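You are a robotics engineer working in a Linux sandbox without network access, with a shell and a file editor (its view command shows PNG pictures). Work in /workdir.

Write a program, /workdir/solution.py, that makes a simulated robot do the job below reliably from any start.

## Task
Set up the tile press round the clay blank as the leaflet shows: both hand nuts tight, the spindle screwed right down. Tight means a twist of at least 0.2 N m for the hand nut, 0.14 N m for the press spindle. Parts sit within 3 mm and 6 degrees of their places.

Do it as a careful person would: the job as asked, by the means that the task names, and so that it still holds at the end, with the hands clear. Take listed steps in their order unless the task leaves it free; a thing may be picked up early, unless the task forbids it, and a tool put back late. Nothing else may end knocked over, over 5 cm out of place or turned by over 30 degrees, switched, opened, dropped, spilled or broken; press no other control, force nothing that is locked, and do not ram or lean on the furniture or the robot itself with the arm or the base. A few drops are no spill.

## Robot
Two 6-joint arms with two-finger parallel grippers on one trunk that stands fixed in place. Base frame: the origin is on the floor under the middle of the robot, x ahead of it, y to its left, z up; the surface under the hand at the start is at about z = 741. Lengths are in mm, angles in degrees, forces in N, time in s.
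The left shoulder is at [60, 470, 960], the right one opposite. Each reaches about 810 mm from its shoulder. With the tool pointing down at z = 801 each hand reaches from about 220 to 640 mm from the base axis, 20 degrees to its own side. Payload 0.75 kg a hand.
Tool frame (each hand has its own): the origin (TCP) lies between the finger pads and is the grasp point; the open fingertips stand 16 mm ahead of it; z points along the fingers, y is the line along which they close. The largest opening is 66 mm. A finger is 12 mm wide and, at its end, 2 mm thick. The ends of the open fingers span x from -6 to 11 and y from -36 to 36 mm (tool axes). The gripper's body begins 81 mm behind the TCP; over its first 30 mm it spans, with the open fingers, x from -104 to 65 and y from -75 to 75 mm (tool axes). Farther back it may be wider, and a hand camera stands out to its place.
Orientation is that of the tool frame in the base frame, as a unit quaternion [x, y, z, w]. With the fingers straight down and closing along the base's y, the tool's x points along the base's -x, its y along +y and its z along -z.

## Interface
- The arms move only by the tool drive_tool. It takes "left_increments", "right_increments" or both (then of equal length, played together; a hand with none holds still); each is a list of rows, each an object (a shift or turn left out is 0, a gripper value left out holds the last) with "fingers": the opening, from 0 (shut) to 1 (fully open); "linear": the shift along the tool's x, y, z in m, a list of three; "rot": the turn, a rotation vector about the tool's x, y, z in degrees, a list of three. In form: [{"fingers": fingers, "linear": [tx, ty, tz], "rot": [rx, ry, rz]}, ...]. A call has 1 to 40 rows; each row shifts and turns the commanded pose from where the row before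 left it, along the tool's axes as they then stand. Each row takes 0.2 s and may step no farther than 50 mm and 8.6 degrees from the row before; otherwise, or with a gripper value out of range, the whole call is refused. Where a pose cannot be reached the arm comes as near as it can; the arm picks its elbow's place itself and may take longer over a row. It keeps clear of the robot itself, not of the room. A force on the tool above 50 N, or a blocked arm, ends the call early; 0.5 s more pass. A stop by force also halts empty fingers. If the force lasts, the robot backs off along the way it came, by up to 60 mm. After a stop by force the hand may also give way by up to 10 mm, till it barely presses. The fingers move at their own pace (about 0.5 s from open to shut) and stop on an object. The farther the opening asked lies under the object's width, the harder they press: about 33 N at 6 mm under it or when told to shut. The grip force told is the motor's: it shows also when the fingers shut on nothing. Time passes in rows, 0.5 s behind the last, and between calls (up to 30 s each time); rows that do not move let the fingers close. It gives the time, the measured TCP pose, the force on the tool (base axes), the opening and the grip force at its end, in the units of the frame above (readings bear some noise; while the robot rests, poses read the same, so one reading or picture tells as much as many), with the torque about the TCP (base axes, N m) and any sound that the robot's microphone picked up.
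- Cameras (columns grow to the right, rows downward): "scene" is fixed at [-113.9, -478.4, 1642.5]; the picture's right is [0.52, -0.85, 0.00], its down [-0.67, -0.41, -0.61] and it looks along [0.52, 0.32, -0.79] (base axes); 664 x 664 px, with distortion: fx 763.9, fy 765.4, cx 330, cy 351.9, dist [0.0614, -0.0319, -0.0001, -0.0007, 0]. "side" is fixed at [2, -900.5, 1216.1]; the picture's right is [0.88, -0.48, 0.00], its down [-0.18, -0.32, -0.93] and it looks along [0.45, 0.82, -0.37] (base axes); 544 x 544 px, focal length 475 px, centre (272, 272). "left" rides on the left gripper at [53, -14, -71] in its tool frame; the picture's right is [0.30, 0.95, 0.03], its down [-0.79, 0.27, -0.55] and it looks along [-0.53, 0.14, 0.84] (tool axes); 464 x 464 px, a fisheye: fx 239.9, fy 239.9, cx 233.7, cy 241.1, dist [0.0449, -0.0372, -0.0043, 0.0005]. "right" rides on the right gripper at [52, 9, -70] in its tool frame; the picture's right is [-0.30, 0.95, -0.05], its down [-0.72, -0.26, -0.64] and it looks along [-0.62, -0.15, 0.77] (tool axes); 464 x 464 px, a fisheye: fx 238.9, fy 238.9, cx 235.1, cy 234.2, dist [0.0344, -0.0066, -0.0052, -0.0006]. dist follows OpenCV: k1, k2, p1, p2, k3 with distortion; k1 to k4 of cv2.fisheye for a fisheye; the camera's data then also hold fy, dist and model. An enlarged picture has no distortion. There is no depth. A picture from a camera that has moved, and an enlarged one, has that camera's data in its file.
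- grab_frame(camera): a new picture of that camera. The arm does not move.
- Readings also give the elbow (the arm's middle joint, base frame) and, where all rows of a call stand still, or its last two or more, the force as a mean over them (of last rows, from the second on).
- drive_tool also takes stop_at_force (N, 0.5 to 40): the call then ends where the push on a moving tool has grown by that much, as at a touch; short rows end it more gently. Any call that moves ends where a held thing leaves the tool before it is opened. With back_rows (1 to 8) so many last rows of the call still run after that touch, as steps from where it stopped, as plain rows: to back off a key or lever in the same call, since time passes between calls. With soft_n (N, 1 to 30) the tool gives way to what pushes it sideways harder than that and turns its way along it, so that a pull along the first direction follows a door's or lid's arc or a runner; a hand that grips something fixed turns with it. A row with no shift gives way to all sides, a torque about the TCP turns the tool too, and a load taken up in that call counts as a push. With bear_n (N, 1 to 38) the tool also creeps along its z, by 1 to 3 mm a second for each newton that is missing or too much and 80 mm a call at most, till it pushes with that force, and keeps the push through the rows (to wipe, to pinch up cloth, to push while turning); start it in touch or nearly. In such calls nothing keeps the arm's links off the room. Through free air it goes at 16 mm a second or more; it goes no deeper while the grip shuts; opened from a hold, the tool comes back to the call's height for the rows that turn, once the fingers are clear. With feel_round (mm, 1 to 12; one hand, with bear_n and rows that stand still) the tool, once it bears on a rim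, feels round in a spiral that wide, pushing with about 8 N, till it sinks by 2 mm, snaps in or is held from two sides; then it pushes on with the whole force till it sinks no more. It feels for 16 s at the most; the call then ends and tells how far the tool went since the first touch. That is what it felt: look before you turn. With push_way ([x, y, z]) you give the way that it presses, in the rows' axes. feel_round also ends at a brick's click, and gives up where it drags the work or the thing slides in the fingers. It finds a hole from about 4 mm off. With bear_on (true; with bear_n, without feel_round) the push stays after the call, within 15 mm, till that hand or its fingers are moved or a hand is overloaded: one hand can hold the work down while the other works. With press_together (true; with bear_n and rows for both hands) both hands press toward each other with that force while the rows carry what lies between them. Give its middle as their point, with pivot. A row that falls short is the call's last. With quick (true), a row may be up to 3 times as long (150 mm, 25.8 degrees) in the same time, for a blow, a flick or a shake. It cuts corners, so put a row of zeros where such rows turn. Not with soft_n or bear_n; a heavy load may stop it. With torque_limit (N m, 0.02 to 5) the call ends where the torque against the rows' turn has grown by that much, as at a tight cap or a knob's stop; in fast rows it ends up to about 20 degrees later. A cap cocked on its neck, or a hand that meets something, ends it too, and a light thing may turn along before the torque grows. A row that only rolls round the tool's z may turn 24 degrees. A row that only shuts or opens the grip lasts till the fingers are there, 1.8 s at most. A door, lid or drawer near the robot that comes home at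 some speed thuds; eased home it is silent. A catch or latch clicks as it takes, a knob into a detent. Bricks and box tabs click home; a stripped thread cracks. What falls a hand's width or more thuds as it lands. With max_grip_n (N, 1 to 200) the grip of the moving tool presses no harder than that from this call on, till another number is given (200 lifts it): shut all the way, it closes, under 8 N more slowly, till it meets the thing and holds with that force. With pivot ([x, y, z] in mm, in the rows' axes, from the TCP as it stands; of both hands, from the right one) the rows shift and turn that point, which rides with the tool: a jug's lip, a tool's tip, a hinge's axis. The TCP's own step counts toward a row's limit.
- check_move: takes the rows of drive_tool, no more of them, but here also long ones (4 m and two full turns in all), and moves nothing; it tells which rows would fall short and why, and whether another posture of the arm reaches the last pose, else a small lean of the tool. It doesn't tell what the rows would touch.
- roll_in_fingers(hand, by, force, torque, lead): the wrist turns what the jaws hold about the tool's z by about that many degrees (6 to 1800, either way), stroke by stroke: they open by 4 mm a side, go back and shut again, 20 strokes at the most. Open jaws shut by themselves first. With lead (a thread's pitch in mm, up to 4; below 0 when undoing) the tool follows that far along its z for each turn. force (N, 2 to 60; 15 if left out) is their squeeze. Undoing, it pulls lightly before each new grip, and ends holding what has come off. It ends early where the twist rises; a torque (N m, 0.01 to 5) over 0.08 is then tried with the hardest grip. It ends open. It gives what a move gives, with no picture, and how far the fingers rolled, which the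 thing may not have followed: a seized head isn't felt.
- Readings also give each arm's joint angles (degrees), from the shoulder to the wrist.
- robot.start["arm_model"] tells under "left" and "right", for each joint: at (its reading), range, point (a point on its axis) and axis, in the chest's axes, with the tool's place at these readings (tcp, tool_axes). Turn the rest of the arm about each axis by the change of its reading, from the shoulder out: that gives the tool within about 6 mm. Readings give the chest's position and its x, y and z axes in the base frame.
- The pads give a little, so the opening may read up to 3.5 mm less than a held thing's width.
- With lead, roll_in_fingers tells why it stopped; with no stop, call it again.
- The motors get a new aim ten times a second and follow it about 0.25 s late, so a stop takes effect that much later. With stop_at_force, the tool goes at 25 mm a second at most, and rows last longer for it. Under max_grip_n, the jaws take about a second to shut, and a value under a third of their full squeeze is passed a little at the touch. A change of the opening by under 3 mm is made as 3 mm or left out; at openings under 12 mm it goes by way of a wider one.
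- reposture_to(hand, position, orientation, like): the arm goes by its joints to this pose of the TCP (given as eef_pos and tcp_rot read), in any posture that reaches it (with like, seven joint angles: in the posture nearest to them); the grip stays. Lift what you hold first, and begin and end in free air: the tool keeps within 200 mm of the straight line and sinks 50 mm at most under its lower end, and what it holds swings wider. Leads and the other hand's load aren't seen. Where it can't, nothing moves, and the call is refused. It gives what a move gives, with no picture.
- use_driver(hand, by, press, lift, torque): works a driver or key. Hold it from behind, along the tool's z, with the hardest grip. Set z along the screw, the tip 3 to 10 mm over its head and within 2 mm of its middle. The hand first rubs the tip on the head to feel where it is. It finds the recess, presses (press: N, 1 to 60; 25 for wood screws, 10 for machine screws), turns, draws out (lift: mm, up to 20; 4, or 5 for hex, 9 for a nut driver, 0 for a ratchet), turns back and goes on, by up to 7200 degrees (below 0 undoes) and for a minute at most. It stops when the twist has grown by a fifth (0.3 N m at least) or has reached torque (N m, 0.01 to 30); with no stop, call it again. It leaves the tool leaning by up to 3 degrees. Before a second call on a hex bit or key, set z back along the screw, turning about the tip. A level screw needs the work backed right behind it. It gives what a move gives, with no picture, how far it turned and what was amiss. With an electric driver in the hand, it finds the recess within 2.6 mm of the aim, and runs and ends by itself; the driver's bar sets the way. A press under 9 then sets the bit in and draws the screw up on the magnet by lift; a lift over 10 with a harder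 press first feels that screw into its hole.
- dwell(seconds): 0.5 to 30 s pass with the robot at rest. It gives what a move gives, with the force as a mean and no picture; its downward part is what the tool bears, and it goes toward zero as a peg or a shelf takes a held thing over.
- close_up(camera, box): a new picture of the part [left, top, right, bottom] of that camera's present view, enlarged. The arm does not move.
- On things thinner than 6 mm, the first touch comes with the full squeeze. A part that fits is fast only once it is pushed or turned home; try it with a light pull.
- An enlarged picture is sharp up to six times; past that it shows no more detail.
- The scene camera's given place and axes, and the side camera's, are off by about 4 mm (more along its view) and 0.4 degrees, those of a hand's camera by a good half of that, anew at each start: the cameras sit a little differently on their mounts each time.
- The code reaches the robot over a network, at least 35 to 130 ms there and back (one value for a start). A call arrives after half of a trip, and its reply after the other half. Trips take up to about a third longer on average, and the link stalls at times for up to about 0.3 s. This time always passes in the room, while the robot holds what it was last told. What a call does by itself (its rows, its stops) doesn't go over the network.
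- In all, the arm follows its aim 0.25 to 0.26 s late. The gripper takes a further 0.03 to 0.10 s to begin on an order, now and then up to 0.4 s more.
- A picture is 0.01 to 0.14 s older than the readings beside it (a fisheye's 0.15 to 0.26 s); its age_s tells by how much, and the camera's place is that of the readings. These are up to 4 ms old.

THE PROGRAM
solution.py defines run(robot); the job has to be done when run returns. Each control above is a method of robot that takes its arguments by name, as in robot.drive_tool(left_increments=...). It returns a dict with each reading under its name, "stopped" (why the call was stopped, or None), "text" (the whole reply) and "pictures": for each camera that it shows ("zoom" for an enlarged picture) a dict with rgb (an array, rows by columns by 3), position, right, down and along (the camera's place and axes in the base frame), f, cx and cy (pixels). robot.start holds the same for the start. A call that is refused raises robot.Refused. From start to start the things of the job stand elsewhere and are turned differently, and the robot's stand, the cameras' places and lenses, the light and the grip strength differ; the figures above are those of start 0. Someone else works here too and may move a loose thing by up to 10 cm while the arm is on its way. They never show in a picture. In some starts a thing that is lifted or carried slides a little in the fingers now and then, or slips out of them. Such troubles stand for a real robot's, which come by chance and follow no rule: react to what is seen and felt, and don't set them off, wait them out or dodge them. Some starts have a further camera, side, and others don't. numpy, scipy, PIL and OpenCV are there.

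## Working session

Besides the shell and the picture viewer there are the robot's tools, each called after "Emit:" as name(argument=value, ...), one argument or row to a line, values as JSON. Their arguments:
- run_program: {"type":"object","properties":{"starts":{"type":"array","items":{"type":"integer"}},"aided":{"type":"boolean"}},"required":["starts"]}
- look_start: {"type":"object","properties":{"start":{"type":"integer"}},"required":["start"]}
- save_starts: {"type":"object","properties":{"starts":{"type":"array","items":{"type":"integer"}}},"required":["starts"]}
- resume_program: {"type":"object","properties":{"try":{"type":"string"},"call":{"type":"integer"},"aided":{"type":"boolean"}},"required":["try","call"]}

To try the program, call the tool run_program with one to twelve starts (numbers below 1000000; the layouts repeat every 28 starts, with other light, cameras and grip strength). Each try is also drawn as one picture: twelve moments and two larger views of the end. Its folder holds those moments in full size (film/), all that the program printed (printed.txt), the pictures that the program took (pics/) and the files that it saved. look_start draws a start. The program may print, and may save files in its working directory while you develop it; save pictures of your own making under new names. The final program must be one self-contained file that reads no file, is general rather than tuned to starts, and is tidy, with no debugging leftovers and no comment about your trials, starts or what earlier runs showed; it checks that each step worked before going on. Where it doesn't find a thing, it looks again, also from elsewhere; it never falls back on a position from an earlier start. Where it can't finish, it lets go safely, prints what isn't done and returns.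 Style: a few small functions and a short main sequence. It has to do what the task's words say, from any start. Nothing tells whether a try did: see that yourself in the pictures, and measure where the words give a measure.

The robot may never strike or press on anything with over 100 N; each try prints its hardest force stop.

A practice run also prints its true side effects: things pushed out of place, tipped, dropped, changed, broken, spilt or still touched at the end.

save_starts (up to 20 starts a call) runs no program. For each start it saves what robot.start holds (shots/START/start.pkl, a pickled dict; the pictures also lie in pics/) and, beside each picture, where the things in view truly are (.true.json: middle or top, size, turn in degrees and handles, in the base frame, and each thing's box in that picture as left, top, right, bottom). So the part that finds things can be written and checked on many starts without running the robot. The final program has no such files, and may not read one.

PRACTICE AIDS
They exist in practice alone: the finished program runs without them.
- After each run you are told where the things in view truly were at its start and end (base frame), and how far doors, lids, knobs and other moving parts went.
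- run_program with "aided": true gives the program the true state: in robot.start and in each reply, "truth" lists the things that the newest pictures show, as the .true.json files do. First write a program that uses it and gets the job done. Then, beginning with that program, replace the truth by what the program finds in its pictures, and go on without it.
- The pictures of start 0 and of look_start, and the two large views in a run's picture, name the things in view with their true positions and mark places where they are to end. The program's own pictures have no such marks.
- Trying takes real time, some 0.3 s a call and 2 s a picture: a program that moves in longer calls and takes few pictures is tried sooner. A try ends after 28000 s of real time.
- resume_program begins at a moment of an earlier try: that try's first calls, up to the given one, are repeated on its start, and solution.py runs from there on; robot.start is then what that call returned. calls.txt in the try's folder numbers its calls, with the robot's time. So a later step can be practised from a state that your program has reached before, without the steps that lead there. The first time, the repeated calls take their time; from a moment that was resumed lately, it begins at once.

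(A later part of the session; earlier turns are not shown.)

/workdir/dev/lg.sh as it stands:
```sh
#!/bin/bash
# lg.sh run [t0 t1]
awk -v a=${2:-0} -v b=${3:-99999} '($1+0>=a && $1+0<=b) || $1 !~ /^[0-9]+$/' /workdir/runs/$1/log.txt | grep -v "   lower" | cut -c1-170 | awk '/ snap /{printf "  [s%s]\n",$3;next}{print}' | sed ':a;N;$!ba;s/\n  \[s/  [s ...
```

```bash
cd /workdir && cat src/70_bench.py src/45_parts.py
```

```text
# ---------------------------------------------------------------- the workbench

# Where the left hand looks from: place, turn about the upright, lean about x and y. The right hand mirrors it.
LOOKOUTS = [(330, 300, 990, 0, 0, 0), (520, 320, 990, 40, 0, -12), (500, 200, 960, -150, 0, 0), (520, 40, 980, -70, -18, -18),
            (400, 90, 940, -90, 0, 0), (300, 40, 980, 30, -15, 12), (400, 200, 930, 100, 10, -18)]
LOOSE = ["base", "crossbar", "punch", "mould", "pin holder", "clay", "spindle holder", "die", "nut", "nut", "spindle"]
SURE = 0.38
STAND_FRONT, STAND_TOP = 180, 835


def lookouts(arm, twist=0):
    for x, y, z, yaw, roll, pitch in LOOKOUTS:
        yield pose((x, y * arm.sign, z), turn((roll * arm.sign, pitch, 0))) @ spin(yaw * arm.sign + twist) @ DOWN


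def around(points, margin):
    return (points[::5, None] + box(*[(-margin, margin)] * 2, [0])).reshape(-1, 3)


def members_of(group):
    """The shapes of a group of parts, each with its pose from the leading one."""
    return [(part.shape, inv(group[0].frame) @ part.frame) for part in group]


class Bench:
    """All that is known of the table and the things on it."""

    def __init__(self, robot):
        self.robot, self.arms = robot, [Arm(robot, side) for side in ("left", "right")]
        self.parts, self.table, self.scale, self.chance = [], NOMINAL_TABLE, 0.96, np.random.default_rng(0)
        self.area, self.clutter = np.ones(GROUND.shape[:2], bool), np.full(GROUND.shape[:2], 135, np.float32)

    def all(self, kind):
        return [part for part in self.parts if part.kind == kind]

    @property
    def base(self):
        return self.parts[0]

    def stand(self, margin):
        """A map of how high the robot's own stand rises over the table."""
        return np.float32((STAND_TOP + margin - self.table) * (GROUND[..., 0] < STAND_FRONT + margin))

    def heights(self, skip=(), below=np.inf):
        """A map of how high things stand over the table."""
        result = np.maximum(self.clutter, self.stand(0))
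        for part in self.parts:
            for piece in part.shape.pieces if part not in skip else []:
                corners = apply(part.frame, piece)
                height = np.float32(corners[:, 2].max() - self.table)
                result = np.maximum(result, footprint(corners) * height * (height < below))
        return result

    def solids(self, skip=()):
        return [solid for part in self.parts if part not in skip for solid in part.solids]

    def travel(self, arm, goal):
        """Takes the hand and its load up, across over all that is in the way, and down to the goal."""
        other = self.arms[arm is self.arms[0]]
        if norm(gap(goal, arm.rest_pose())) > 1 and norm(gap(other.rest_pose(), other.tool())[:3]) > 40:
            self.travel(other, other.rest_pose())
        points = arm.hand_points(float(arm.value("opening")))
        if arm.load:
            points = np.r_[points, apply(arm.hold, arm.load.shape.points)]
        start, goal = arm.tool(), arm.within_reach(goal)
        route, heights = arm.route(start, goal), grown(self.heights([arm.load]), 24) + self.table + 20
        levels = np.array([f[2, 3] + (heights[cells(apply(f, points))] - apply(f, points)[:, 2]).max() for f in route])
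        levels[[0, -1]] = np.maximum(levels[[0, -1]], (start[2, 3], goal[2, 3]))
        steps = np.maximum(abs(np.subtract.outer(*[np.arange(len(route))] * 2)) - 1, 0)
        levels = (levels - 16 * steps).max(1)
        levels = np.minimum(np.maximum.accumulate(levels), np.maximum.accumulate(levels[::-1])[::-1])
        route = [shift(z=z - frame[2, 3]) @ frame for z, frame in zip(levels, route)]
        arm.go(straight(start, route[0], 22) + route[1:] + straight(route[-1], goal, 18))

    def tour(self, twist=0):
        """Pictures of the whole table from both hands."""
        views = []
        for arm in self.arms:
            for frame in lookouts(arm, twist):
                if arm.leeway(frame) > 0:
                    self.travel(arm, frame)
                    views.append(arm.look())
                    arm.calibrated = arm.calibrated or calibrate_camera(arm.look(apply(arm.tool(), FINGERTIPS)))
        DEBUG.get("tour", lambda v: None)(views)  #DEV
        return views

    def survey(self):
        """Calibrates the arms and finds all things, with further tours till all are found."""
        views = []
        for twist, least in ((0, SURE), (60, 0.85 * SURE), (-60, 0.65 * SURE)):
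            views += self.tour(twist)
            self.table = calibrate_arms(self.arms, views)
            top = top_view(views, self.table)
            self.area = table_area(top)
            for _ in range(3):
                self.scale, self.table = measure_scale(self.find_all(LOOSE[:2], views, 0), views)
            found = self.find_all(LOOSE, views, least)
            if sum(part.kind != "spindle holder" for part in found) == len(LOOSE) - 1:
                return self.take_stock(found, top)
        raise Trouble("not all parts of the press were found")

    def find_all(self, kinds, views, least):
        """Those of these things that the views show."""
        found, area = [], grown(self.area, 4)
        for kind in kinds:
            part = Part(kind, self.scale)
            part.frame, score = best_of([detect(part, rest, views, self.table, area, found) for rest in part.likely_rests()], 0.08)
            log("found", kind, score)  #DEV
            found += [part] * bool(score > least)
        return found

    def take_stock(self, found, top):
        """Notes the parts, the pins in their holder, and whatever else lies on the table."""
        self.parts = found
        holder = self.all("pin holder")[0]
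        self.parts += [Part("pin", self.scale, holder.frame @ pose(self.scale * place)) for place in PINS_IN_HOLDER]
        strange = self.area & ((abs(top[..., 1:]).max(2) > 0.16) | (top[..., 0] < -1.0))
        for part in self.parts:
            strange &= ~grown(footprint(part.points), 22)
        strange = ~grown(~grown(~grown(~strange, 8), 60), 50)
        self.clutter = np.float32(50 * strange)

    def group(self, part):
        """The parts that are fitted to a picture as one with this one, the leading one first."""
        if part is self.base or part.place is not None:
            return [self.base] + [other for other in self.parts if other.place is not None]
        rack = self.all("pin holder") + [pin for pin in self.all("pin") if "taken from" not in pin.nests]
        return rack if part in rack else [part]

    def locate(self, view, part, reach=12):
        """Brings the pose of a part on the table, and of those that go with it, up to date. Tells how sure it is."""
        group = self.group(part)
        if view.arm.load:
            view.arm.load.frame = view.tool @ view.arm.hold
        lead, members, blockers = group[0], members_of(group), self.solids(group)
        guesses = [lead.frame] + ([settle_on_table(lead, [view], lead.frame, reach, blockers)[0]] if reach else [])
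        slack = (10, 10, 0.6 if view.arm.load else 3, 0.3, 0.3, 10)
        frame, score = best_of([fit([view], members, levelled(guess), slack, 2.5, blockers) for guess in guesses], 0.03)
        score *= 1.5 if lead.kind == "pin" else 1
        log("locate", part.kind, score, gap(frame, lead.frame))  #DEV
        snap("locate " + part.kind, view, (members, frame, blockers))  #DEV
        if score > SURE:
            for other, (_, local) in zip(group, members):
                other.frame = frame @ local
        return score

    def watch_press(self, view, reach=12):
        if self.locate(view, self.base, reach) < 0.75 * SURE:
            raise Trouble("the press is not where it was", self.base)

    def overlook(self, point):
        """Two pictures of the surroundings of a point, from the nearer hand."""
        arm, views = self.arms[bool(point[1] < 0)], []
        way = (point - arm.shoulder)[:2]
        above = pose((*arm.shoulder[:2] + unit(way) * np.clip(norm(way), 300, 570), self.table + 200))
        arm.grip(WIDE_OPEN)
        for side in (-1, 1):
            self.travel(arm, above @ spin(heading(way) + 40 * side) @ spin(8, Y) @ DOWN @ shift(45))
            views.append(arm.look())
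        return views

    def seek(self, part, views, radius, unknown=()):
        """The likeliest pose of a part within this radius of where it was, and how sure it is.
        Unknown are further parts whose poses can't be relied on."""
        others = [other for other in self.parts if other not in [*self.group(part), *unknown]]
        allowed = self.area & disc(part.middle, radius) & np.any([disc(arm.shoulder, 790) for arm in self.arms], 0)
        surface = self.table - grown(-self.heights(self.group(part), 45 if part.kind == "pin" else 65), 2)
        if part.kind == "pin":
            return self.seek_pin(part, views, others, surface, allowed)
        found = [detect(part, rest, views, self.table, allowed, others) for rest in part.likely_rests()]
        if part is self.base:
            found += [self.weigh(part, views, found[0][0] @ twin) for twin in part.twins]
        elif max(score for _, score in found) < 1.8 * SURE:
            found += [detect(part, rest, views, self.table, allowed, others, surface) for rest in part.likely_rests()]
        found += [(nest, 0.9 * self.weigh(part, views, nest)[1] * colour_match(part, views, nest)) for nest in part.nests.values()]
        log("search", part.kind, radius, np.array([(tilt(f), s) for f, s in found]).ravel())  #DEV
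        return best_of(found, 0.06)

    def seek_pin(self, pin, views, others, surface, allowed):
        """The likeliest pose of a fallen pin: in a hole, on its end or lying."""
        frame, score = self.weigh(pin, views, standing_pin(pin, views[:2], surface))
        found = [(nest, 1.1 * self.weigh(pin, views, nest)[1]) for nest in pin.nests.values()] + [(frame, 0.85 * score)]
        found = [(frame, score * (not empty_hole(views, frame))) for frame, score in found]
        found += lying_pins(pin, views, others, surface, allowed)
        log("search", pin.kind, len(views), np.array([(tilt(f), s) for f, s in found]).ravel())  #DEV
        return best_of([(frame, score * pin.credit(frame)) for frame, score in found], 0)

    def weigh(self, part, views, frame):
        """Fits a part and those that go with it to the views, close to this pose."""
        near, blockers = facing(views, frame[:3, 3]), self.solids(self.group(part))
        return fit(near, members_of(self.group(part)), frame, (2, 2, 2, 0.5, 0.5, 10), 3, blockers) if near else (frame, 0.0)

    def note(self, lead, frame):
        """Notes the new pose of a part, and with it those of its group."""
        alike = [frame @ twin for twin in lead.twins] if tilt(frame) < 6 else [frame]
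        change = min(alike, key=lambda found: norm(gap(found, lead.frame)[3:])) @ inv(lead.frame)
        for part in self.group(lead):
            part.frame = change @ part.frame
            self.clutter *= ~grown(footprint(part.points), 30)

    def check_neighbours(self, lead, views):
        """Finds the other things again that have been moved, as far as the views show. Gives those that remain in doubt."""
        doubtful = []
        for other in dict.fromkeys(self.group(part)[0] for part in self.parts):
            unmoved = self.weigh(other, views, other.frame)[1]
            if other is not lead and 0 < unmoved < SURE and min(norm((view.eye - other.middle)[:2]) for view in views) < 280:
                frame, score = self.seek(other, views, 110, self.group(lead))
                log("neighbour", other.kind, unmoved, score, gap(frame, other.frame))  #DEV
                if score > max(1.2 * SURE, unmoved + 0.2):
                    self.note(other, frame)
                elif other is not self.base:
                    doubtful.append(other)
        return doubtful

    def check_spot(self, part, frame):
        """Looks whether all is as it was round the pose that a part is to be moved to."""
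        views, before = self.overlook(frame[:3, 3]), grown(self.heights() > 0, 6)
        DEBUG.get("searched", lambda *a: None)(self, part, views)  #DEV
        self.check_neighbours(part, views)
        if self.heights()[~before].any():
            raise Trouble(f"something has been moved where the {part.kind} is to go")

    def search(self, part):
        """Finds a part again that is not where it was thought to be: first nearby, then on the whole table."""
        lead, views = self.group(part)[0], self.overlook(part.middle)
        DEBUG.get("searched", lambda *a: None)(self, part, views)  #DEV
        frame, score = self.seek(lead, views, 170, self.check_neighbours(lead, views))
        if score < 1.3 * SURE:
            views += self.tour()
            DEBUG.get("searched", lambda *a: None)(self, part, views)  #DEV
            frame, score = best_of([(frame, score), self.seek(lead, views, 2000, self.check_neighbours(lead, views))], 0.08)
        if score < 0.8 * SURE:
            raise Lost(f"the {part.kind} is not to be found lying so that it can be used")
        snap("search", views[0], (lead.alone, frame, []))  #DEV
        self.note(lead, frame)
        if frame is lead.nests.get("taken from"):
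            del lead.nests["taken from"]


# ---------------------------------------------------------------- the parts (sizes at a scale of 1)

HOLES, POSTS = (-38.0, 38.0), (-75.0, 75.0)
PLATE_TOP, POST_TOP, STUD_TOP, PIN_FOOT, PIN_LENGTH = 20.3, 96.0, 124.5, 7.5, 46.0
PINS_IN_HOLDER = box((-20, 20), [0], [4.5])
PETALS = [((ring(1, corners=12) * [7.3, 3.6] + [12, 0]) @ turn(Z * angle)[:2, :2], 13) for angle in range(0, 360, 45)]
SHAPES = {
    "base": ([(rect(200, 100), 0, PLATE_TOP)] + [(ring(9, x), PLATE_TOP, POST_TOP) for x in POSTS]
             + [(ring(4, x, 16), POST_TOP, STUD_TOP) for x in POSTS], [(ring(4.2, x), PLATE_TOP) for x in HOLES]),
    "crossbar": ([(rect(190, 32), 0, 15.3), (ring(12), 15.3, 19)],
                 [(ring(6.4), z) for z in (0, 19)] + [(ring(4.7, x), z) for x in POSTS for z in (0, 15.3)]),
    "punch": ([(rect(45.2, 45.2), 0, 9.6), (ring(11), 9.6, 28)],),
    "mould": ([(rect(100, 56), 0, 20)], [(rect(46.8, 46.8), 20)] + [(ring(4.65, x), 20) for x in HOLES],
              [(rect(27, 56, x), 0, 20) for x in (-36.5, 36.5)] + [(rect(46, 5, 0, y), 0, 20) for y in (-25.5, 25.5)]),
    "pin holder": ([(rect(80, 44), 0, 20)], [(ring(5.2, x), 20) for x in (-20, 20)]),
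    "clay": ([(rect(43, 43), 0, 11)],),
    "spindle holder": ([(rect(70, 70), 0, 40)],),
    "die": ([(rect(100, 56), 0, 9), (rect(45, 45), 9, 13)], PETALS + [(ring(4.65, x), z) for x in HOLES for z in (0, 9)]),
    "spindle": ([(ring(3, corners=16), 0, 4.6), (ring(5.7, corners=96), 4.6, 41.5), (ring(9.3), 41.5, 46.3), (ring(6.7), 46.3, 65),
                 (ring(24.4), 65, 79)],),
    "nut": ([(ring(9), 0, 2.5), (ring(15, corners=8), 2.5, 16)], [(ring(4.35), 16)]),
    "pin": ([(ring(4, corners=20), 0.4, 44.8), (ring(2.9, corners=20), 45.2, PIN_LENGTH)],),
}
# Against the table's colour, as logarithms: brightness, red less green, green less blue; then their spreads.
TEAL, WOOD = ((-0.75, -0.35, -0.1), (0.35, 0.15, 0.2)), ((-0.5, 0.19, 0.3), (0.35, 0.1, 0.25))
BLACK = (-1.3, 0, -0.06), (0.5, 0.12, 0.15)
COLOURS = {"base": TEAL, "crossbar": TEAL, "pin holder": WOOD, "spindle holder": WOOD, "nut": BLACK, "spindle": BLACK,
           "punch": ((-1, 0.92, 0.1), (0.4, 0.28, 0.5)), "clay": ((-0.5, 0.42, 0.15), (0.3, 0.16, 0.25)),
           "die": ((-0.08, 0.03, 0.11), (0.3, 0.08, 0.12)), "mould": ((-0.32, 0, -0.07), (0.32, 0.08, 0.11))}
# The ways in which a part may lie, as turns about its y axis; the usual one comes first.
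RESTS = {"spindle": (73, 180), "spindle holder": (0, 90), "pin": (90, 0), "nut": (0, 90, 180), "clay": (0, 90), "punch": (0, 35, 123),
         "die": (0, 90, 180), "crossbar": (0, 90, 180)}
# Further ways in which a part may land when it falls.
FALLEN = {"die": [spin(90, X)], "mould": [spin(90, X)], "crossbar": [spin(90, X)], "spindle": [spin(0, Y), spin(55, Y)]}
# Parts with a bright boss or a flower on one face: a radius on it, a radius beside it, and whether that face is the top.
FACES = {"nut": (6.7, 11.5, False), "crossbar": (9.2, 14.5, True), "die": (13.5, 24, True)}
# How many ways round its z axis a part looks the same.
FOLDS = {"clay": 4, "punch": 4, "spindle holder": 4, "nut": 8, "spindle": 24, "pin": 12}
# Where the fingers take a part: x and z on it, the pose of that spot from the fingertips, its width, the ways round,
# and whether that grip is firm enough to put the part into the press.
ROUND, BOTH_WAYS, CROSSWISE = range(0, 360, 15), (0, 180), (90, 270)
ASKEW = [way + angle for way in BOTH_WAYS for angle in range(-45, 46, 15)]
GRIPS = {
    "pin": [(0, 28, shift(), 8, ROUND[::2], True), (0, 39, shift(), 8, BOTH_WAYS, False)]
    + [(0, 23, shift(x, 0, -1) @ spin(90, X), PIN_LENGTH, ROUND, False) for x in (-3.5, 3.5)],
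    "clay": [(0, 3.8, shift(), 43, ROUND[::6], True)],
    "punch": [(0, 18, shift(z=-3), 22, ROUND, True)],
    "crossbar": [(0, 6, shift(), 32, BOTH_WAYS, True)] + [(0, 7, spin(cant, X), 32, BOTH_WAYS, False) for cant in (-13, 13)],
    "die": [(0, 3.5, shift(x), 56, BOTH_WAYS, True) for x in (0, 8)] + [(0, 9.3, shift(), 45, CROSSWISE, False)],
    "mould": [(0, 7, shift(x), 56, BOTH_WAYS, True) for x in (0, 8)] + [(x, 10, shift(), 27, CROSSWISE, False) for x in (-36.5, 36.5)],
    "nut": [(0, 7, shift(-3.5), 27.7, ROUND[::3], True)],
    "base": [(x, 54, shift(z=-22), 18, ROUND, False) for x in POSTS],
    "spindle": [(0, 71, shift(-2, 0, -3), 48, ASKEW, True), (0, 32, shift(z=-4), 11, ASKEW, False)],
}
SQUEEZE = {"clay": 4.0}


class Part:
    """A thing on the table. Once it is in the press, place is its pose in the base's frame.
    Nests are poses in which it was laid or into which it may fall by itself; misses are poses in which a hand failed to take it."""

    def __init__(self, kind, scale, frame=np.eye(4)):
        self.kind, self.scale, self.frame, self.place = kind, scale, frame, None
        self.nests, self.misses, self.lifted, self.known_grasps = {}, [], False, None
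        self.shape = Shape(scale, *SHAPES[kind])
        self.alone = [(self.shape, np.eye(4))]
        self.twins = [spin(angle) for angle in range(0, 360, 360 // FOLDS.get(kind, 2))]
        self.rests = [self.lying(spin(angle, Y)) for angle in RESTS.get(kind, (0,))]

    def lying(self, axes):
        """The pose with these axes that has the middle over the origin and the lowest point at height 0."""
        return shift(*-apply(axes, self.shape.middle)[:2], -apply(axes, self.shape.points)[:, 2].min()) @ axes

    def may_rest(self):
        """The ways in which it may be laid down: the one nearest to how it is turned now, and the more usual ones."""
        return self.rests[:np.argmax([rest[2, :3] @ self.frame[2, :3] for rest in self.rests]) + 1]

    def likely_rests(self):
        """The ways in which it may be found. A long part stays the right way up till it is lifted."""
        if self.lifted and self.kind in FALLEN:
            return self.rests + [self.lying(axes) for axes in FALLEN[self.kind]]
        return self.rests[:1] if np.ptp(self.shape.points[:, 0]) > 85 else self.rests

    def credit(self, frame):
        """What a sighting in this pose is worth: less for each miss there, and for a long part on its end or side."""
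        here, *missed = (np.r_[apply(seen, self.shape.middle), tilt(seen)] for seen in [frame] + self.misses)
        on_end, on_side = np.ptp(apply(frame, self.shape.points)[:, 2]) > 88, abs(frame[2, 1]) > 0.8
        return 0.85 ** (sum(norm(here - there) < 10 for there in missed) + 3 * on_end + on_side)

    @property
    def middle(self):
        return apply(self.frame, self.shape.middle)

    @property
    def points(self):
        return apply(self.frame, self.shape.points)

    @property
    def solids(self):
        return placed(self.shape.solids, self.frame)

    def grasps(self, arm):
        """The tool's poses, in the part's frame, in which the hand can take it; the width and firmness of each."""
        if self.known_grasps is None:
            found, attitudes = [], np.array([np.eye(4)] + self.rests)
            for x, z, spot, width, yaws, firm in GRIPS[self.kind]:
                hand, pinch = arm.hand_points(width * self.scale + 9), TIP @ spot
                for yaw, lean in product(yaws, range(-180, 180, 5) if spot[2, 2] > 0.5 else BOTH_WAYS):
                    corner = Z * 4.8 * abs(np.sin(np.radians(lean))) * (spot[2, 3] == 0)
                    frame = pose(self.scale * (X * x + Z * z) + corner) @ spin(yaw) @ spin(lean, Y) @ DOWN @ inv(pinch)
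                    if (attitudes @ frame)[:, 2, 2].min() < -0.45:
                        room = distance(apply(frame, hand), self.shape.solids)
                        found += [(frame, width * self.scale, firm)] * all(room > 0.04 * (TIP[2, 3] - hand[:, 2]))
            self.known_grasps = [np.array(column) for column in zip(*found)]
        return self.known_grasps
```

```bash
cd /workdir && cat src/80_handle.py src/40_arm.py
```

```text
# ---------------------------------------------------------------- taking and leaving things

def reach_for(bench, arm, part, grasp, opening):
    """Brings the open fingers round a part, watching it on the way."""
    arm.grip(opening)
    before = part.middle
    bench.travel(arm, shift(z=part.points[:, 2].max() - apply(part.frame @ grasp, TIP[:3, 3])[2] + 35) @ part.frame @ grasp)
    if bench.locate(arm.look(), part) < SURE or norm(part.middle - before) > 14:
        raise Trouble(f"the {part.kind} is not where it was")
    for height, tolerance in ((part.points[:, 2].max() - apply(part.frame @ grasp, TIP[:3, 3])[2] + 8, 3.0), (0, 1.5)):
        arm.lower(shift(z=height) @ part.frame @ grasp, tolerance)
        if bench.locate(arm.look(), part, 0) < 0.75 * SURE:
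            raise Trouble(f"the {part.kind} has been moved")


def pick(bench, arm, part, number):
    """Takes a part with the grasp of that number, and lifts it clear."""
    grasp, width, _ = (column[number] for column in part.grasps(arm))
    part.misses.append(part.frame)
    reach_for(bench, arm, part, grasp, opening_for(width))
    if len(bench.group(part)) > 1:
        part.nests["taken from"] = part.frame
    log("pick", part.kind, "off", gap(part.frame @ grasp, arm.tool()))  #DEV
    if np.ptp(part.points[:, 2]) < 9:
        arm.bear(2, 1.0)
    hold = inv(arm.tool()) @ part.frame
    opening = arm.grip(0, SQUEEZE.get(part.kind, 200))
    log("gripped", opening, width, arm.value("finger_force"))  #DEV
    if not -4.5 < opening - width < 3:
        raise Trouble(f"the fingers did not get hold of the {part.kind}")
    arm.load, arm.hold = part, shift(y=-(hold @ grasp @ TIP)[1, 3]) @ hold
    part.misses, part.lifted = [], True
    arm.rise(32, 5)


def find_in_hand(view, part, hold):
    """The pose of a held part and the share of its edges found. The farther it seems to have slid, the more clearly
    the picture has to say so."""
    pinch, axes, steps = view.tool @ TIP, view.tool[:3, :3], np.linspace(-7.7, 7.7, 23)
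    local, shifts = inv(TIP) @ hold, box(steps, [0], steps + 3) @ axes.T
    fits = [fit([view], [(part.shape, local)], pinch, (0.7, 0.4, 0.3, 0.8, 0.5, 1.5), 1.2, axes=axes)]
    for angle in range(-16, 17, 4):
        guess = slide([view], part.shape, [pinch @ spin(cant, X) @ spin(angle, Y) @ local for cant in (0, -3, 3)], shifts)
        fits.append(fit([view], [(part.shape, local)], guess @ inv(local), (5, 0.5, 5, 2, 8, 2), 1.5, axes=axes))
    doubts = [0] + [0.05 + 0.009 * norm(gap(frame, pinch)) for frame, _ in fits[1:]]
    frame, score = fits[np.argmax([score - doubt for (_, score), doubt in zip(fits, doubts)])]
    log("hold", part.kind, fits[0][1], gap(inv(pinch) @ fits[0][0], np.eye(4)), score, gap(inv(pinch) @ frame, np.eye(4)))  #DEV
    snap("hold " + part.kind, view, ([(part.shape, local)], fits[0][0], []), *[([(part.shape, local)], frame, [])] * (frame is not fits[0][0]))  #DEV
    return frame @ local, score


def measure_hold(arm):
    """Measures how the load sits in the fingers, and tells whether it was recognised there."""
    part = arm.load
    view = arm.look(None if np.ptp(part.shape.points) > 85 else around(apply(arm.tool() @ arm.hold, part.shape.points), 18))
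    frame, score = find_in_hand(view, part, arm.hold)
    if view.opening < 3:
        raise Trouble(f"the {part.kind} has slipped out of the fingers")
    if score > 0.5 * SURE:
        arm.hold, part.frame = inv(view.tool) @ frame, frame
    return score > 0.5 * SURE


def let_go(arm, height=45):
    """Opens the fingers a little and draws them up."""
    arm.load = None
    arm.grip(float(arm.value("opening")) + 13)
    arm.rise(height)


def put(bench, arm, frame):
    """Lays the load on the table."""
    part = arm.load
    bench.travel(arm, shift(z=25) @ frame @ inv(arm.hold))
    measure_hold(arm)
    arm.lower(shift(z=9) @ frame @ inv(arm.hold), 5.0)
    arm.line(shift(z=-3) @ frame @ inv(arm.hold), 4)
    part.frame = frame
    let_go(arm)
    if bench.locate(arm.look(), part) < SURE:
        raise Trouble(f"the {part.kind} did not stay where it was laid")
    part.nests["laid"] = part.frame


def shoves(bench, part):
    """The ways to push a part with the shut fingertips: how awkward each is, the arm, its first and last pose."""
    maps, points, middle = crowding(bench, part), part.points, part.middle
    height = max(points[:, 2].max() - 9, bench.table + 3)
    for angle in ROUND:
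        way = turn(Z * angle)[:, 0]
        along, across, _ = ((points[points[:, 2] > height - 6] - middle) @ turn(Z * angle)).T
        start = middle + way * (along[abs(across) < 14].min(initial=0) - 14) + Z * (height - middle[2])
        tools = np.array([pose(start) @ spin(angle + yaw) @ spin(lean, Y) @ DOWN @ inv(TIP) for yaw in ROUND[::3] for lean in (-35, 0, 35)])
        blocked = (maps.mean(2) + 200 * ~bench.area)[cells(points + np.outer((15, 30, 45), way)[:, None])].mean()
        for arm in bench.arms:
            costs = sum(pose_costs(bench, arm, pose(way * step) @ tools, 0, maps) for step in (0, 20, 40, 60)) / 4
            yield costs.min() + blocked / 3 + np.ptp(points @ way) / 50, arm, tools[costs.argmin()], pose(60 * way) @ tools[costs.argmin()]


def shove(bench, part):
    """Pushes a part that no hand can take off what it leans on, off its narrow side or towards free room."""
    cost, arm, start, end = min(shoves(bench, part), key=lambda found: found[0])
    log("shove", cost, start @ TIP[:, 3], gap(end, start)[:2])  #DEV
    part.misses.append(part.frame)
    if cost < NEVER / 4:
        reach_for(bench, arm, part, inv(part.frame) @ start, 0)
        arm.line(end, 4)
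        arm.rise(45)


def fetch(bench, part, goals, costs, avoid=np.False_):
    """Takes a part so that it can be brought to one of the goals. Gives the arm that holds it and the goal's number."""
    for _ in range(6):
        arm, grasp, frame, goal = next_move(bench, part, goals, costs, avoid)
        if arm is None:
            shove(bench, part)
            raise Trouble(f"no hand could bring the {part.kind} to its place")
        if apply(frame, part.shape.points)[:, 2].min() < bench.table + 2:
            bench.check_spot(part, frame)
        pick(bench, arm, part, grasp)
        if goal is not None:
            return arm, goal
        put(bench, arm, frame)
    raise Trouble(f"the {part.kind} does not come to lie as a hand needs it")


def set_aside(bench, part, avoid):
    """Moves a part out of an area."""
    goals = free_poses(bench, part, 150, part.may_rest(), avoid)
    arm, goal = fetch(bench, part, goals, grasp_costs(bench, part, goals))
    put(bench, arm, goals[goal])


def lay_down(bench, arm):
    """Lays the load on any free spot: the way it usually lies, or else with the hand upright."""
    part = arm.load
    arm.rise(50, 5)
    for rests in (part.may_rest(), [part.lying(DOWN @ pose(axes=arm.hold[:3, :3]))]):
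        frames = np.reshape(free_poses(bench, part, 400, rests), (-1, 1, 4, 4)) @ np.array(part.twins)
        tools = frames.reshape(-1, 4, 4) @ inv(arm.hold)
        costs = pose_costs(bench, arm, tools, opening_for(arm.value("opening")), crowding(bench, part))
        if costs.min(initial=NEVER) < NEVER:
            return put(bench, arm, tools[costs.argmin()] @ arm.hold)


def empty_hand(bench, arm):
    """Lays down what the hand still holds, and draws it up clear of everything."""
    for _ in range(2):
        if arm.load:
            arm.load.frame = arm.tool() @ arm.hold
        if arm.load and arm.value("opening") > 3:
            with suppress(Trouble):
                lay_down(bench, arm)
    if arm.load or arm.tool()[2, 3] < bench.table + 190:
        let_go(arm, max(10, bench.table + 200 - arm.tool()[2, 3]))


def persist(step, bench, part, *details):
    """Does a step with a part. After any trouble it frees the hands, finds the part anew and tries again."""
    astray = []
    for _ in range(10):
        try:
            for thing in dict.fromkeys(astray):
                for arm in bench.arms:
                    empty_hand(bench, arm)
                bench.search(thing)
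            return step(bench, part, *details)
        except Trouble as trouble:
            print(f"Trying again, as {trouble}.")
            log("TROUBLE", trouble)  #DEV
            DEBUG["truth"](bench, bench.arms[0], part.kind)  #DEV
            astray = [*trouble.astray, part]
    raise Lost(f"there is no end of trouble with the {part.kind}")


# ---------------------------------------------------------------- arms

UPPER_ARM, FOREARM, HAND = np.array([59.55, 0, 300]), 300.0, 199.7
LOW_STOP = np.array([-175, -104, 22, -175, 8, -175]) + 2.0
HIGH_STOP = np.array([175, 70, 155, 175, 126, 175]) - 2.0
DOWN = spin(180, Y)
TIP = shift(4.4, 0, 16.3)
WIDE_OPEN = 66.0
FINGER = np.r_[box((-0.4, 9.2), (0, 1.8), [16.4]), box((-19.6, 19.6), (5.4, 22), [-38])]
JAW = [FINGER, box((-24, 25), (6, 23), (-38, -81))]
JAWS = {side: [hull(piece * [1, side, 1]) for piece in JAW] for side in (1, -1)}
PALM = [np.r_[box((-19, 19), (-75, 75), (-81, -105)), box((-33, 33), (-75, 75), (-92, -100))],
        box((-35, 28), (-30, 30), (-100, -225)), box((-108, -35), (-26, 26), (-96, -145))]


def forward(joints):
    """The tool's pose, from the shoulder."""
    upper = turn(Z * joints[0]) @ turn(Y * joints[1])
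    lower = upper @ turn(Y * joints[2])
    axes = lower @ turn(Z * joints[3]) @ turn(Y * joints[4]) @ turn(Z * joints[5])
    return pose(upper @ UPPER_ARM + lower[:, 2] * FOREARM + axes[:, 2] * HAND, axes)


def backward(frames):
    """The joint angles for tool poses given from the shoulder, whatever their stops."""
    wrist, upper = frames[..., :3, 3] - frames[..., :3, 2] * HAND, norm(UPPER_ARM)
    span = np.clip(norm(wrist, axis=-1), 10, upper + FOREARM - 1e-3)
    crank, waist = np.arctan2(UPPER_ARM[0], UPPER_ARM[2]), np.arctan2(wrist[..., 1], wrist[..., 0])
    lift = np.arccos(unit(wrist)[..., 2]) - np.arccos((upper ** 2 + span ** 2 - FOREARM ** 2) / (2 * upper * span))
    bend = np.arccos((span ** 2 - upper ** 2 - FOREARM ** 2) / (2 * upper * FOREARM))
    axes = Rotation.from_euler("YZ", -np.stack([lift + bend, waist], -1)).as_matrix() @ frames[..., :3, :3]
    return np.degrees(np.stack([waist, lift - crank, bend + crank, np.arctan2(axes[..., 1, 2], axes[..., 0, 2]),
                                np.arccos(np.clip(axes[..., 2, 2], -1, 1)),
                                np.arctan2(axes[..., 2, 1], -axes[..., 2, 0])], -1))


def rows_between(start, goal):
    """Rows of drive_tool that lead from one commanded pose to another."""
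    step = gap(goal, start)
    count = int(max(norm(step[:3]) / 48, norm(step[3:]) / 8.4)) + 1
    frames = [between(start, goal, k / count) for k in range(count + 1)]
    moves = [inv(a) @ b for a, b in zip(frames, frames[1:])]
    return [{"linear": (move[:3, 3] / 1000).tolist(), "rot": turn_vector(move).tolist()} for move in moves]


def straight(start, goal, pace):
    """The poses on a straight way at so many mm a row."""
    count = int(max(norm(gap(goal, start)[:3]) / pace, norm(gap(goal, start)[3:]) / 6)) + 1
    return [between(start, goal, k / count) for k in range(1, count + 1)]


def drag(joints, ways):
    """By how much friction makes each joint's reading differ from its command, given the way it last went."""
    reach = norm(forward(joints)[:2, 3])
    return np.where(ways > 0, [-0.12, -0.4, -0.2, -0.1, -0.15, -0.12], [0.12, 0.0025 * reach, 0.3, 0.1, 0.15, 0.12])


class Trouble(Exception):
    """A step did not work. Astray are further things that have to be found anew."""

    def __init__(self, why, *astray):
        super().__init__(why)
        self.astray = astray


class Stopped(Trouble):
    """The robot ended a move early."""


class Lost(Exception):
    """The job cannot go on."""


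class Arm:
    """One arm. Poses are true ones: the readings, corrected by trim (joints, shoulder's place, camera's turn)."""

    def __init__(self, robot, side):
        self.robot, self.side, self.reply, self.rested = robot, side, robot.start, False
        self.sign = 1 if side == "left" else -1
        self.shoulder = np.add(robot.start["chest position"], robot.start["arm_model"][side]["point"][1])
        self.lens = robot.start["pictures"][side]
        self.aim = self.reading()
        self.bracket = inv(self.aim) @ camera_pose(self.lens)
        self.trim, self.ways = np.zeros(12), np.ones(6)
        self.calibrated, self.load, self.hold, self.barred = False, None, None, []

    @property
    def mount(self):
        """The camera's pose in the tool's frame."""
        return pose(axes=turn(self.trim[9:])) @ self.bracket

    def value(self, name):
        return np.array(self.reply[f"{self.side}_{name}"])

    def reading(self):
        return pose(self.value("eef_pos"), Rotation.from_quat(self.value("tcp_rot")).as_matrix())

    def joints(self, read=None):
        return backward(pose(-self.shoulder) @ (self.reading() if read is None else read))

    def tool(self, joints=None):
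        joints = self.joints() if joints is None else joints
        return pose(self.shoulder + self.trim[6:9]) @ forward(joints + self.trim[:6])

    def solve(self, frames):
        """The joint readings at which the tool has these poses."""
        return backward(pose(-self.shoulder - self.trim[6:9]) @ frames) - self.trim[:6]

    def leeway(self, frames):
        """How many degrees the joints stay off their stops at these poses."""
        joints = self.solve(frames)
        return np.minimum(joints + np.minimum(self.trim[:6], 0) - LOW_STOP, HIGH_STOP - joints).min(-1)

    def hand(self, opening):
        """The corners of the hand's convex pieces, in the tool's frame."""
        jaws = [(piece + Y * opening / 2) * [1, side, 1] for piece in JAW for side in (1, -1)]
        return jaws + PALM + [apply(self.mount, box((-9, 9), (-9, 9), (-17, -1)))]

    def hand_points(self, opening):
        return np.vstack([skin(piece, 6 if k < 2 else 11) for k, piece in enumerate(self.hand(opening))])

    def send(self, rows, aim, **options):
        """Plays rows that end at the commanded pose aim."""
        self.rested = False
        for first in range(0, len(rows), 40):
            self.reply = self.robot.drive_tool(**{f"{self.side}_increments": rows[first:first + 40]}, **options)
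            if self.reply["stopped"]:
                self.aim = self.reading()
                raise Stopped(f"the {self.side} arm was stopped: {self.reply['stopped']}")
        self.aim = aim
        DEBUG.get("trace", lambda *a: None)(self, rows)  #DEV

    def follow(self, frames, **options):
        """Goes through these poses, commanding each joint ahead by its lag."""
        rows, aim, joints = [], self.aim, self.joints()
        for frame in frames:
            before, joints = joints, self.solve(self.within_reach(frame))
            self.ways = np.where(abs(joints - before) > 0.05, np.sign(joints - before), self.ways)
            ahead = self.command(joints)
            rows, aim = rows + rows_between(aim, ahead), ahead
        self.send(rows, aim, **options)

    def command(self, joints):
        return pose(self.shoulder) @ forward(joints - drag(joints, self.ways))

    def within_reach(self, frame):
        """The pose, drawn towards the shoulder as far as the arm's length needs."""
        inward = unit((self.shoulder - apply(frame, -Z * HAND)) * [1, 1, 0])
        for step in range(0, 100, 2):
            if self.leeway(pose(inward * step) @ frame) > min(self.leeway(self.tool()), 0) - 1.5:
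                return pose(inward * step) @ frame
        raise Trouble(f"the {self.side} arm cannot reach {frame[:3, 3].round()}")

    def route(self, start, goal):
        """The poses on a way by the joints, one for each row."""
        ends = self.solve(start), self.solve(goal)
        frames = [self.tool(joints) for joints in np.linspace(*ends, 13)]
        rows = 12 * max(max(norm(gap(b, a)[:3]) / 36, norm(gap(b, a)[3:]) / 7.5) for a, b in zip(frames, frames[1:]))
        return [self.tool(joints) for joints in np.linspace(*ends, int(rows) + 2)]

    def go(self, frames, trust=1.0):
        """A move through free air, from which the arm learns how far it comes to rest off its command."""
        self.follow(frames)
        self.aim = between(self.aim, self.command(self.joints()), trust)

    def line(self, goal, pace=15.0, **options):
        self.follow(straight(self.tool(), goal, pace), **options)

    def rise(self, height, pace=8.0):
        self.go(straight(self.tool(), shift(z=height) @ self.tool(), pace))

    def descent(self, goal, height):
        """A way straight down to a pose from at least this height: shorter moves stick and jump."""
        top = shift(z=max(height, self.tool()[2, 3] - goal[2, 3] - 6)) @ goal
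        return straight(self.tool(), top, 10) + straight(top, goal, 4.5)

    def lower(self, goal, tolerance):
        """Comes down to a pose through free air, and does so again while the fingertips land too far off."""
        for count in range(10):
            self.go(self.descent(goal, 12), max(0.7 * 0.7 ** count, 0.35))
            miss = norm(gap(goal @ TIP, self.tool() @ TIP)[:3] * [1, 1, 0.5])
            log("   lower", gap(goal @ TIP, self.tool() @ TIP))  #DEV
            if miss < tolerance + 0.12 * count or miss > 7 and (count > 0 or self.value("ft_force")[2] > 12):
                break
        if miss > 7:
            self.barred.append(goal)
            raise Trouble(f"the {self.side} arm does not get to {goal[:3, 3].round()}")

    def bear(self, force, seconds=0.2, **options):
        """Presses straight down with this force. Tells whether feeling round, if asked for, found a hole."""
        with suppress(Stopped):
            self.send([{} for _ in range(round(seconds * 5))], self.aim, bear_n=force, push_way=(-self.tool()[2, :3]).tolist(), **options)
        self.aim = self.reading()
        return "sank" in str(self.reply["stopped"])

    def roll(self, angle, pace=22.5, **options):
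        """Turns the hand about its own axis, clockwise as seen from the wrist. Tells whether it went all the way."""
        count = int(np.ceil(abs(angle) / pace))
        with suppress(Stopped):
            self.send([{"rot": [0, 0, float(angle) / count]} for _ in range(count)], self.aim @ spin(angle), **options)
            return True
        return False

    def grip(self, opening, force=200):
        self.send([{"fingers": min(1.0, float(opening) / WIDE_OPEN)}], self.aim, max_grip_n=force)
        return float(self.value("opening"))

    def look(self, points=None):
        """A picture from the hand's camera: the whole of it, or the part round these points."""
        if not self.rested:
            self.reply, self.rested = self.robot.dwell(seconds=0.5), True
        if points is None:
            return View(self, self.robot.grab_frame(camera=self.side)["pictures"][self.side])
        wide = View(self, self.lens)
        pixels = np.clip(wide.project(points), 0, wide.size)
        half = int(np.clip(np.ptp(pixels, axis=0).max() / 2 + 1, wide.size / 11, wide.size / 2))
        x, y = (int(c) for c in np.clip((pixels.min(0) + pixels.max(0)) / 2, half, wide.size - half))
        reply = self.robot.close_up(camera=self.side, box=[x - half, y - half, x + half, y + half])
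        return View(self, reply["pictures"]["zoom"])

    def rest_pose(self):
        return self.tool(np.array([10.0 * self.sign, -30, 120, 0, 90, 0]))
```

```bash
cd /workdir && grep -n "step 8" runs/040_start120/log.txt; t=$(grep "step 8" runs/040_start120/log.txt | head -1 | awk '{print $1}'); dev/lg.sh 040_start120 $t | head -120
```

```text
418:871 MARK step 8 nut
871 MARK step 8 nut
871 plan nut 0.81 now 0.03 direct 5.33 arm 1 via [320. 15. 733.88] lean 10.0 10.0 w 25.62
882 search base 110 [0.05 0.09 0.07 0.14 0.15 0.13]
882 neighbour base 0.28 0.09 [-11.05 69.34 -2.26 -0. -0.36 -80.79]
896 locate nut 0.74 [ 0.97 -0.5 -1.01 0.02 -0.03 0.24] [s114]
899 locate nut 0.81 [-0.17 0.31 0.41 0.01 0.02 0.92] [s115]
904 locate nut 0.7 [-0.19 0.09 0.62 -0.01 0.02 -0.79] [s116]
904 pick nut off [ 0.32 -1.08 0.92 -0.41 0.07 -1.2 ]
905 gripped 24.5 25.62 32.9
912 hold nut 0.65 [ 0.27 -0.18 -0.19 -0.09 -0.34 -0.3 ] 0.65 [ 0.27 -0.18 -0.19 -0.09 -0.34 -0.3 ] [s117]
919 locate nut 0.72 [ 3.06 2.28 -1.19 0.03 0. -0.21] [s118]
919 plan nut 0.01 now 0.01 direct 0.01 arm 0 goal [381.85 259.31 846.32] lean 4.98 4.71 w 25.62
933 locate nut 0.73 [ 0.08 0.61 -1.36 -0.06 -0.01 -0.6 ] [s119]
938 locate nut 0.78 [-0.28 0.32 0.89 -0. 0. 0.15] [s120]
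941 locate nut 0.77 [-0.26 0.45 1.08 0.01 0.01 0.07] [s121]
941 pick nut off [-0.83 1.1 1.14 0.27 0.31 -0.03]
942 gripped 24.8 25.62 32.9
949 hold nut 0.66 [-0.18 0.41 -0.25 0.4 -0.42 0.14] 0.66 [-0.18 0.41 -0.25 0.4 -0.42 0.14] [s122]
949 locate base 0.52 [ 4.94 -3.98 -0.92 0.21 -0.23 -1.1 ] [s123]
952 lined 5.09 [-0.36 -0.29 11.59 0.39 0.25 0.2 ] [0.6 0.5 1.1]
954 felt {'seconds': np.float64(1.9912905161846157)} [-2.48 -0.96 2.68 0.19 0.85 0.04] [0.5 0. 8.6] 
956 locate base 0.47 [ 0.14 0.48 -0.2 0.1 0.07 -0.24] [s124]
956 seen [-2.53 -0.29 2.75 0.2 0.97 0.28]
962 felt {'feel_round': 4} [-1.19 5.65 -2.1 0.14 0.84 0.47] [-1.2 0.3 6.5] the left tool went : [-5.4, -2.7, -4.9] / row 1 (left hand): SANK
963 locate base 0.51 [ 0.24 0.4 0.02 -0.21 0.21 -0.54] [s125]
963 seen [-1.49 7.27 -2.11 -0.16 0.8 1.01]
967 hold nut 0.66 [ 0.11 0.06 -0.2 -0.1 -0.4 0.75] 0.66 [ 0.11 0.06 -0.2 -0.1 -0.4 0.75] [s126]
967 locate base 0.62 [ 0.28 -0. 0.27 -0.03 0.09 -0.43] [s127]
974 lined 5.09 [-0.35 0.8 10.67 0.12 0.06 -0.15] [ 0.3 -0.4 1.7]
977 felt {'seconds': np.float64(1.9912905161846157)} [-1.51 1.04 2.58 0.07 0.11 -0.25] [ 1.7 -0.7 7.2] 
978 locate base 0.58 [ 0.52 0.24 -0.15 0.15 -0.06 -0.34] [s128]
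978 seen [-1.09 1.74 2.63 0.21 0.2 0.08]
995 felt {'feel_round': 4} [-3.24 9.49 -2.26 0.53 -0.82 0.09] [-1. 1. 1.2] the left tool went : [-4.4, -6.6, -5.0]
997 locate base 0.38 [ 0.94 -1.05 0.11 -0.35 -0.54 0.43] [s129]
997 seen [-3.24 9.49 -2.26 0.53 -0.82 0.09]
1000 hold nut 0.61 [-0.01 -0.04 -0.17 -0.04 -0.35 0.15] 0.61 [-0.01 -0.04 -0.17 -0.04 -0.35 0.15] [s130]
1000 locate base 0.64 [ 5.82 -1.47 0.13 0.08 -0.21 -1.79] [s131]
1006 lined 5.09 [-0.69 -0.06 11.45 -0.23 0.12 0.1 ] [-0.3 -1.2 1.7]
1008 felt {'seconds': np.float64(1.9912905161846157)} [-2.65 -0.38 5.85 -0.4 0.56 -0.11] [ 0.8 -0.8 7.5] 
1010 locate base 0.64 [ 0.62 -0.01 -0.51 -0.01 -0.12 -0.44] [s132]
1010 seen [-2.29 0.48 6.44 -0.32 0.49 0.33]
1027 felt {'feel_round': 4} [ -0.23 -13.04 2.35 1.28 -1.31 -0.37] [-7.4 4. 7.6] the left tool went : [10.7, 9.2, -4.3]
1028 locate base 0.25 [-0.02 0.6 0.1 -0.27 0. -0.49] [s133]
1028 seen [ -0.23 -13.03 2.25 1.28 -1.31 -0.37]
1031 hold nut 0.28 [ 0.15 -0.1 0.04 0.48 -0.04 -0.81] 0.72 [-1.03 -0.05 3.54 1.54 -2.52 -0.39] [s134]
1031 locate base 0.63 [ 5.9 3.62 -0.31 -0.02 -0.01 -2.96] [s135]
1037 lined 5.09 [-0.64 0.29 11.89 0.05 0.3 0.01] [ 0.5 -0.7 1.9]
1039 felt {'seconds': np.float64(1.9912905161846157)} [-2.83 -0.22 2.89 -0.23 0.79 -0.12] [ 0.8 -0.4 7.4] 
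1040 locate base 0.63 [-0.09 -0.02 -0.18 0.03 0.27 -0.15] [s136]
1040 seen [-2.53 0.27 2.88 -0.44 0.96 0.02]
1050 felt {'feel_round': 4} [-11.55 5.69 -1.71 -0.51 0.92 -0.14] [-1.4 1.1 3.6] the left tool went : [0.1, -10.4, -4.8] / row 1 (left hand): SANK
1051 locate base 0.58 [-0.12 -0.14 0.17 -0.09 0.02 -0.07] [s137]
1051 seen [-11.55 5.66 -1.81 -0.57 0.85 -0.07]
1053 TROUBLE the nut does not go in
1076 search nut 170 [ 0.01 0.46 89.98 0.61 180. 0.12 0.71 0.41 87.88 0.55 178.77 0.06 0.03 0. 0.3 0.05] [s138]
1076 plan nut 1.89 now 0.0 direct 1000.0 arm 0 via [387.15 43.09 746.7 ] lean 0.02 0.0 w 25.62
1102 locate nut 0.51 [ 0.09 0.45 -2.34 -0.02 -0.02 2.31] [s139]
1105 locate nut 0.48 [-0.28 0.32 0.71 -0.01 0.01 0.67] [s140]
1112 locate nut 0.44 [ 0.05 -0.01 0.31 0. -0.01 -0.02] [s141]
1112 pick nut off [ 0.38 -0.45 0.67 0.12 -0.17 0.18]
1113 gripped 24.5 25.62 32.5
1122 hold nut 0.31 [-0.1 -0.05 -0.08 0.01 0.02 -0.27] 0.44 [-0.09 0.14 -3.72 0.44 -0.74 0.61] [s142]
1130 locate nut 0.49 [ 2.27 -1.46 -1.79 0.03 0.03 -1.4 ] [s143]
1130 plan nut 1.12 now 0.56 direct 1.12 arm 0 goal [408.05 263.63 844.84] lean 44.96 44.82 w 25.62
1139 locate nut 0.79 [ 4.54 -0.14 -0.56 -0.01 0.01 1.6 ] [s144]
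1142 locate nut 0.73 [-0.86 0.32 1.32 -0.01 0.07 -0.32] [s145]
1145 locate nut 0.83 [ 0.73 0.86 0.6 -0. 0.04 3.49] [s146]
1145 pick nut off [ 0.03 -0.51 0.89 -0.28 -0.17 3.3 ]
1147 gripped 24.8 25.62 32.4
1155 hold nut 0.32 [-0.01 0.28 -0.07 -0.22 0.08 0.6 ] 0.7 [ 0.91 0.41 -1.84 1.92 5.46 0.95] [s147]
1155 locate base 0.66 [ 0.3 0.47 0.33 -0.15 -0.09 0.38] [s148]
1163 lined 5.09 [ 0.26 -0.49 11.02 0.07 0.03 -0.03] [ 0.4 -0.6 1.6]
1165 felt {'seconds': np.float64(1.9912905161846157)} [-0.72 -1.28 6.75 -0.33 0.3 -0.12] [ 1. -0.3 6.3] 
1167 locate base 0.73 [ 0.24 -0.14 -0.17 -0.07 0.1 -0.32] [s149]
1167 seen [-0.49 -0.52 6.93 -0.45 0.29 0.2 ]
1184 felt {'feel_round': 4} [-2.26 -9.13 2.8 -0.18 -0.38 -0.12] [-4.8 3. 7. ] the left tool went : [8.4, 3.1, -4.3]
1185 locate base 0.18 [ 0.81 0.19 0.01 0.14 -0.35 0.77] [s150]
1185 seen [-2.28 -9.24 2.72 -0.22 -0.48 -0.07]
1188 hold nut 0.78 [-0.96 -0.16 0.11 -0.2 0.06 0.75] 0.78 [-0.96 -0.16 0.11 -0.2 0.06 0.75] [s151]
1188 locate base 0.69 [ 6.88 1.19 -0.24 0.06 -0.2 -0.42] [s152]
1192 lined 5.09 [-0.17 -0.12 11.94 -0.07 -0.11 0.06] [0. 0.1 1.7]
1195 felt {'seconds': np.float64(1.9912905161846157)} [-2.53 -1.39 6.2 -0.68 0.15 -0.28] [0.5 0.1 7.7] 
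1196 locate base 0.7 [ 0.02 0.15 0.21 0. 0.17 -0.19] [s153]
1196 seen [-2.46 -0.79 5.88 -0.83 0.24 -0.09]
1213 felt {'feel_round': 4} [ 1.45 2.68 1.39 -0.46 -0.09 -2.13] [-0.8 -3.9 8.7] the left tool went : [-5.1, 1.7, -4.3]
1214 locate base 0.72 [-1.9 -0.42 0.04 -0.02 0.23 1.33] [s154]
1214 seen [ 1.01 -0.38 1.23 -0.62 0.15 -3.4 ]
1218 locate base 0.46 [-0.06 0.26 -3.86 0.24 -0.21 0.63] [s155]
1218 mounted nut 0.14 [ 0.42 -0.41 0.25 0.12 0.19 -1.65] [s156]
1218 TROUBLE the nut does not sit in its place
1232 search nut 170 [ 0. 0.24 89.99 0.42 180. 0.04 17.64 0.3 95.98 0.23 133.44 0.15 89.96 0. 0.27 0.13]
1311 search base 110 [0.15 0.17 0.71 0.67 0.76 0.65]
1311 neighbour base 0.32 0.67 [-4.64 3.35 3.39 -0.34 0.42 0.43]
1311 search nut 2000 [ 0.02 0.21 90. 0.32 179.99 0.19 0.86 0.19 92.73 0.3 139.36 0.05 89.96 0. 0.27 0.18] [s157]
1311 plan nut 1.64 now 0.82 direct 1.64 arm 0 goal [407.77 267.84 844.52] lean 34.99 54.32 w 25.62
1344 locate nut 0.25 [-9.03 2.04 -1.75 -0.03 0.02 5.12] [s158]
1344 TROUBLE the nut is not where it was
1360 search nut 170 [ 0. 0. 89.99 0.2 180. 0. 2.37 0.17 104.1 0.32 178.99 0.18 89.96 0. 0.27 0.13]
1437 search nut 2000 [ 0.01 0.21 90. 0.27 179.99 0.18 41.52 0.13 91.46 0.25 142.3 0.05 89.96 0. 0.27 0.19] [s159]
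1437 plan nut 1000.0 now 1000.0 direct 1000.0 arm 0 goal [407.77 267.84 844.52] lean 104.1 0.71 w 25.62
1437 shove 509.55 [446.28 186.83 800.22 1. ] [51.96 30. ]
1437 TROUBLE no hand could bring the nut to its place
1474 search nut 170 [ 0. 0.43 90. 0.41 180. 0.08 0.29 0.14 90.06 0.46 179.91 0.03 89.96 0. 0.27 0.17]
1551 search nut 2000 [ 0.01 0.2 89.99 0.27 179.98 0.18 0.73 0.24 90.01 0.28 125.58 0.15 89.96 0. 0.27 0.19] [s160]
1551 plan nut 0.69 now 0.53 direct 0.69 arm 0 goal [407.77 267.84 844.52] lean 25.0 24.32 w 25.62
1581 locate nut 0.02 [ 1.91 0.64 0.07 0. 0. -0.3 ] [s161]
1581 TROUBLE the nut is not where it was
1597 search nut 170 [ 0. 0. 90. 0.31 180. 0. 0.11 0.27 88.81 0.58 138.02 0.04 89.96 0. 0.27 0.3 ] [s162]
1597 plan nut 1000.0 now 1000.0 direct 1000.0 arm 0 goal [407.77 267.84 844.52] lean 88.81 0.71 w 25.62
1597 shove 759.38 [483.67 160.94 766.62 1. ] [ 30. -51.96]
1597 TROUBLE no hand could bring the nut to its place
1624 search nut 170 [ 0. 0.13 89.99 0.37 180. 0.05 39.53 0.05 89. 0.25 180. 0. 89.96 0. 0.27 0.19]
1703 search nut 2000 [ 0. 0.19 90. 0.28 179.99 0.2 41.15 0.1 92.53 0.24 142.28 0.06 89.96 0. 0.27 0.23] [s163]
1703 plan nut 2.42 now 0.6 direct 1000.0 arm 0 via [357.4 90. 746.7] lean 0.01 0.0 w 25.62
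1746 locate nut 0.26 [-5.72 -4.95 0.05 -0.01 0. -7.73] [s164]
1746 TROUBLE the nut is not where it was
1761 search nut 170 [ 0. 0.21 90. 0.24 180. 0. 51. 0.05 89.94 0.18 179.41 0.01 89.96 0. 0.27 0.22]
1841 search nut 2000 [ 0. 0.21 90.01 0.25 179.99 0.07 41.2 0.09 92.88 0.27 125.52 0.15 89.96 0. 0.27 0.25]
1841 GIVEN UP Traceback (most recent call last):
 File "solution.py", line 1853, in run
```

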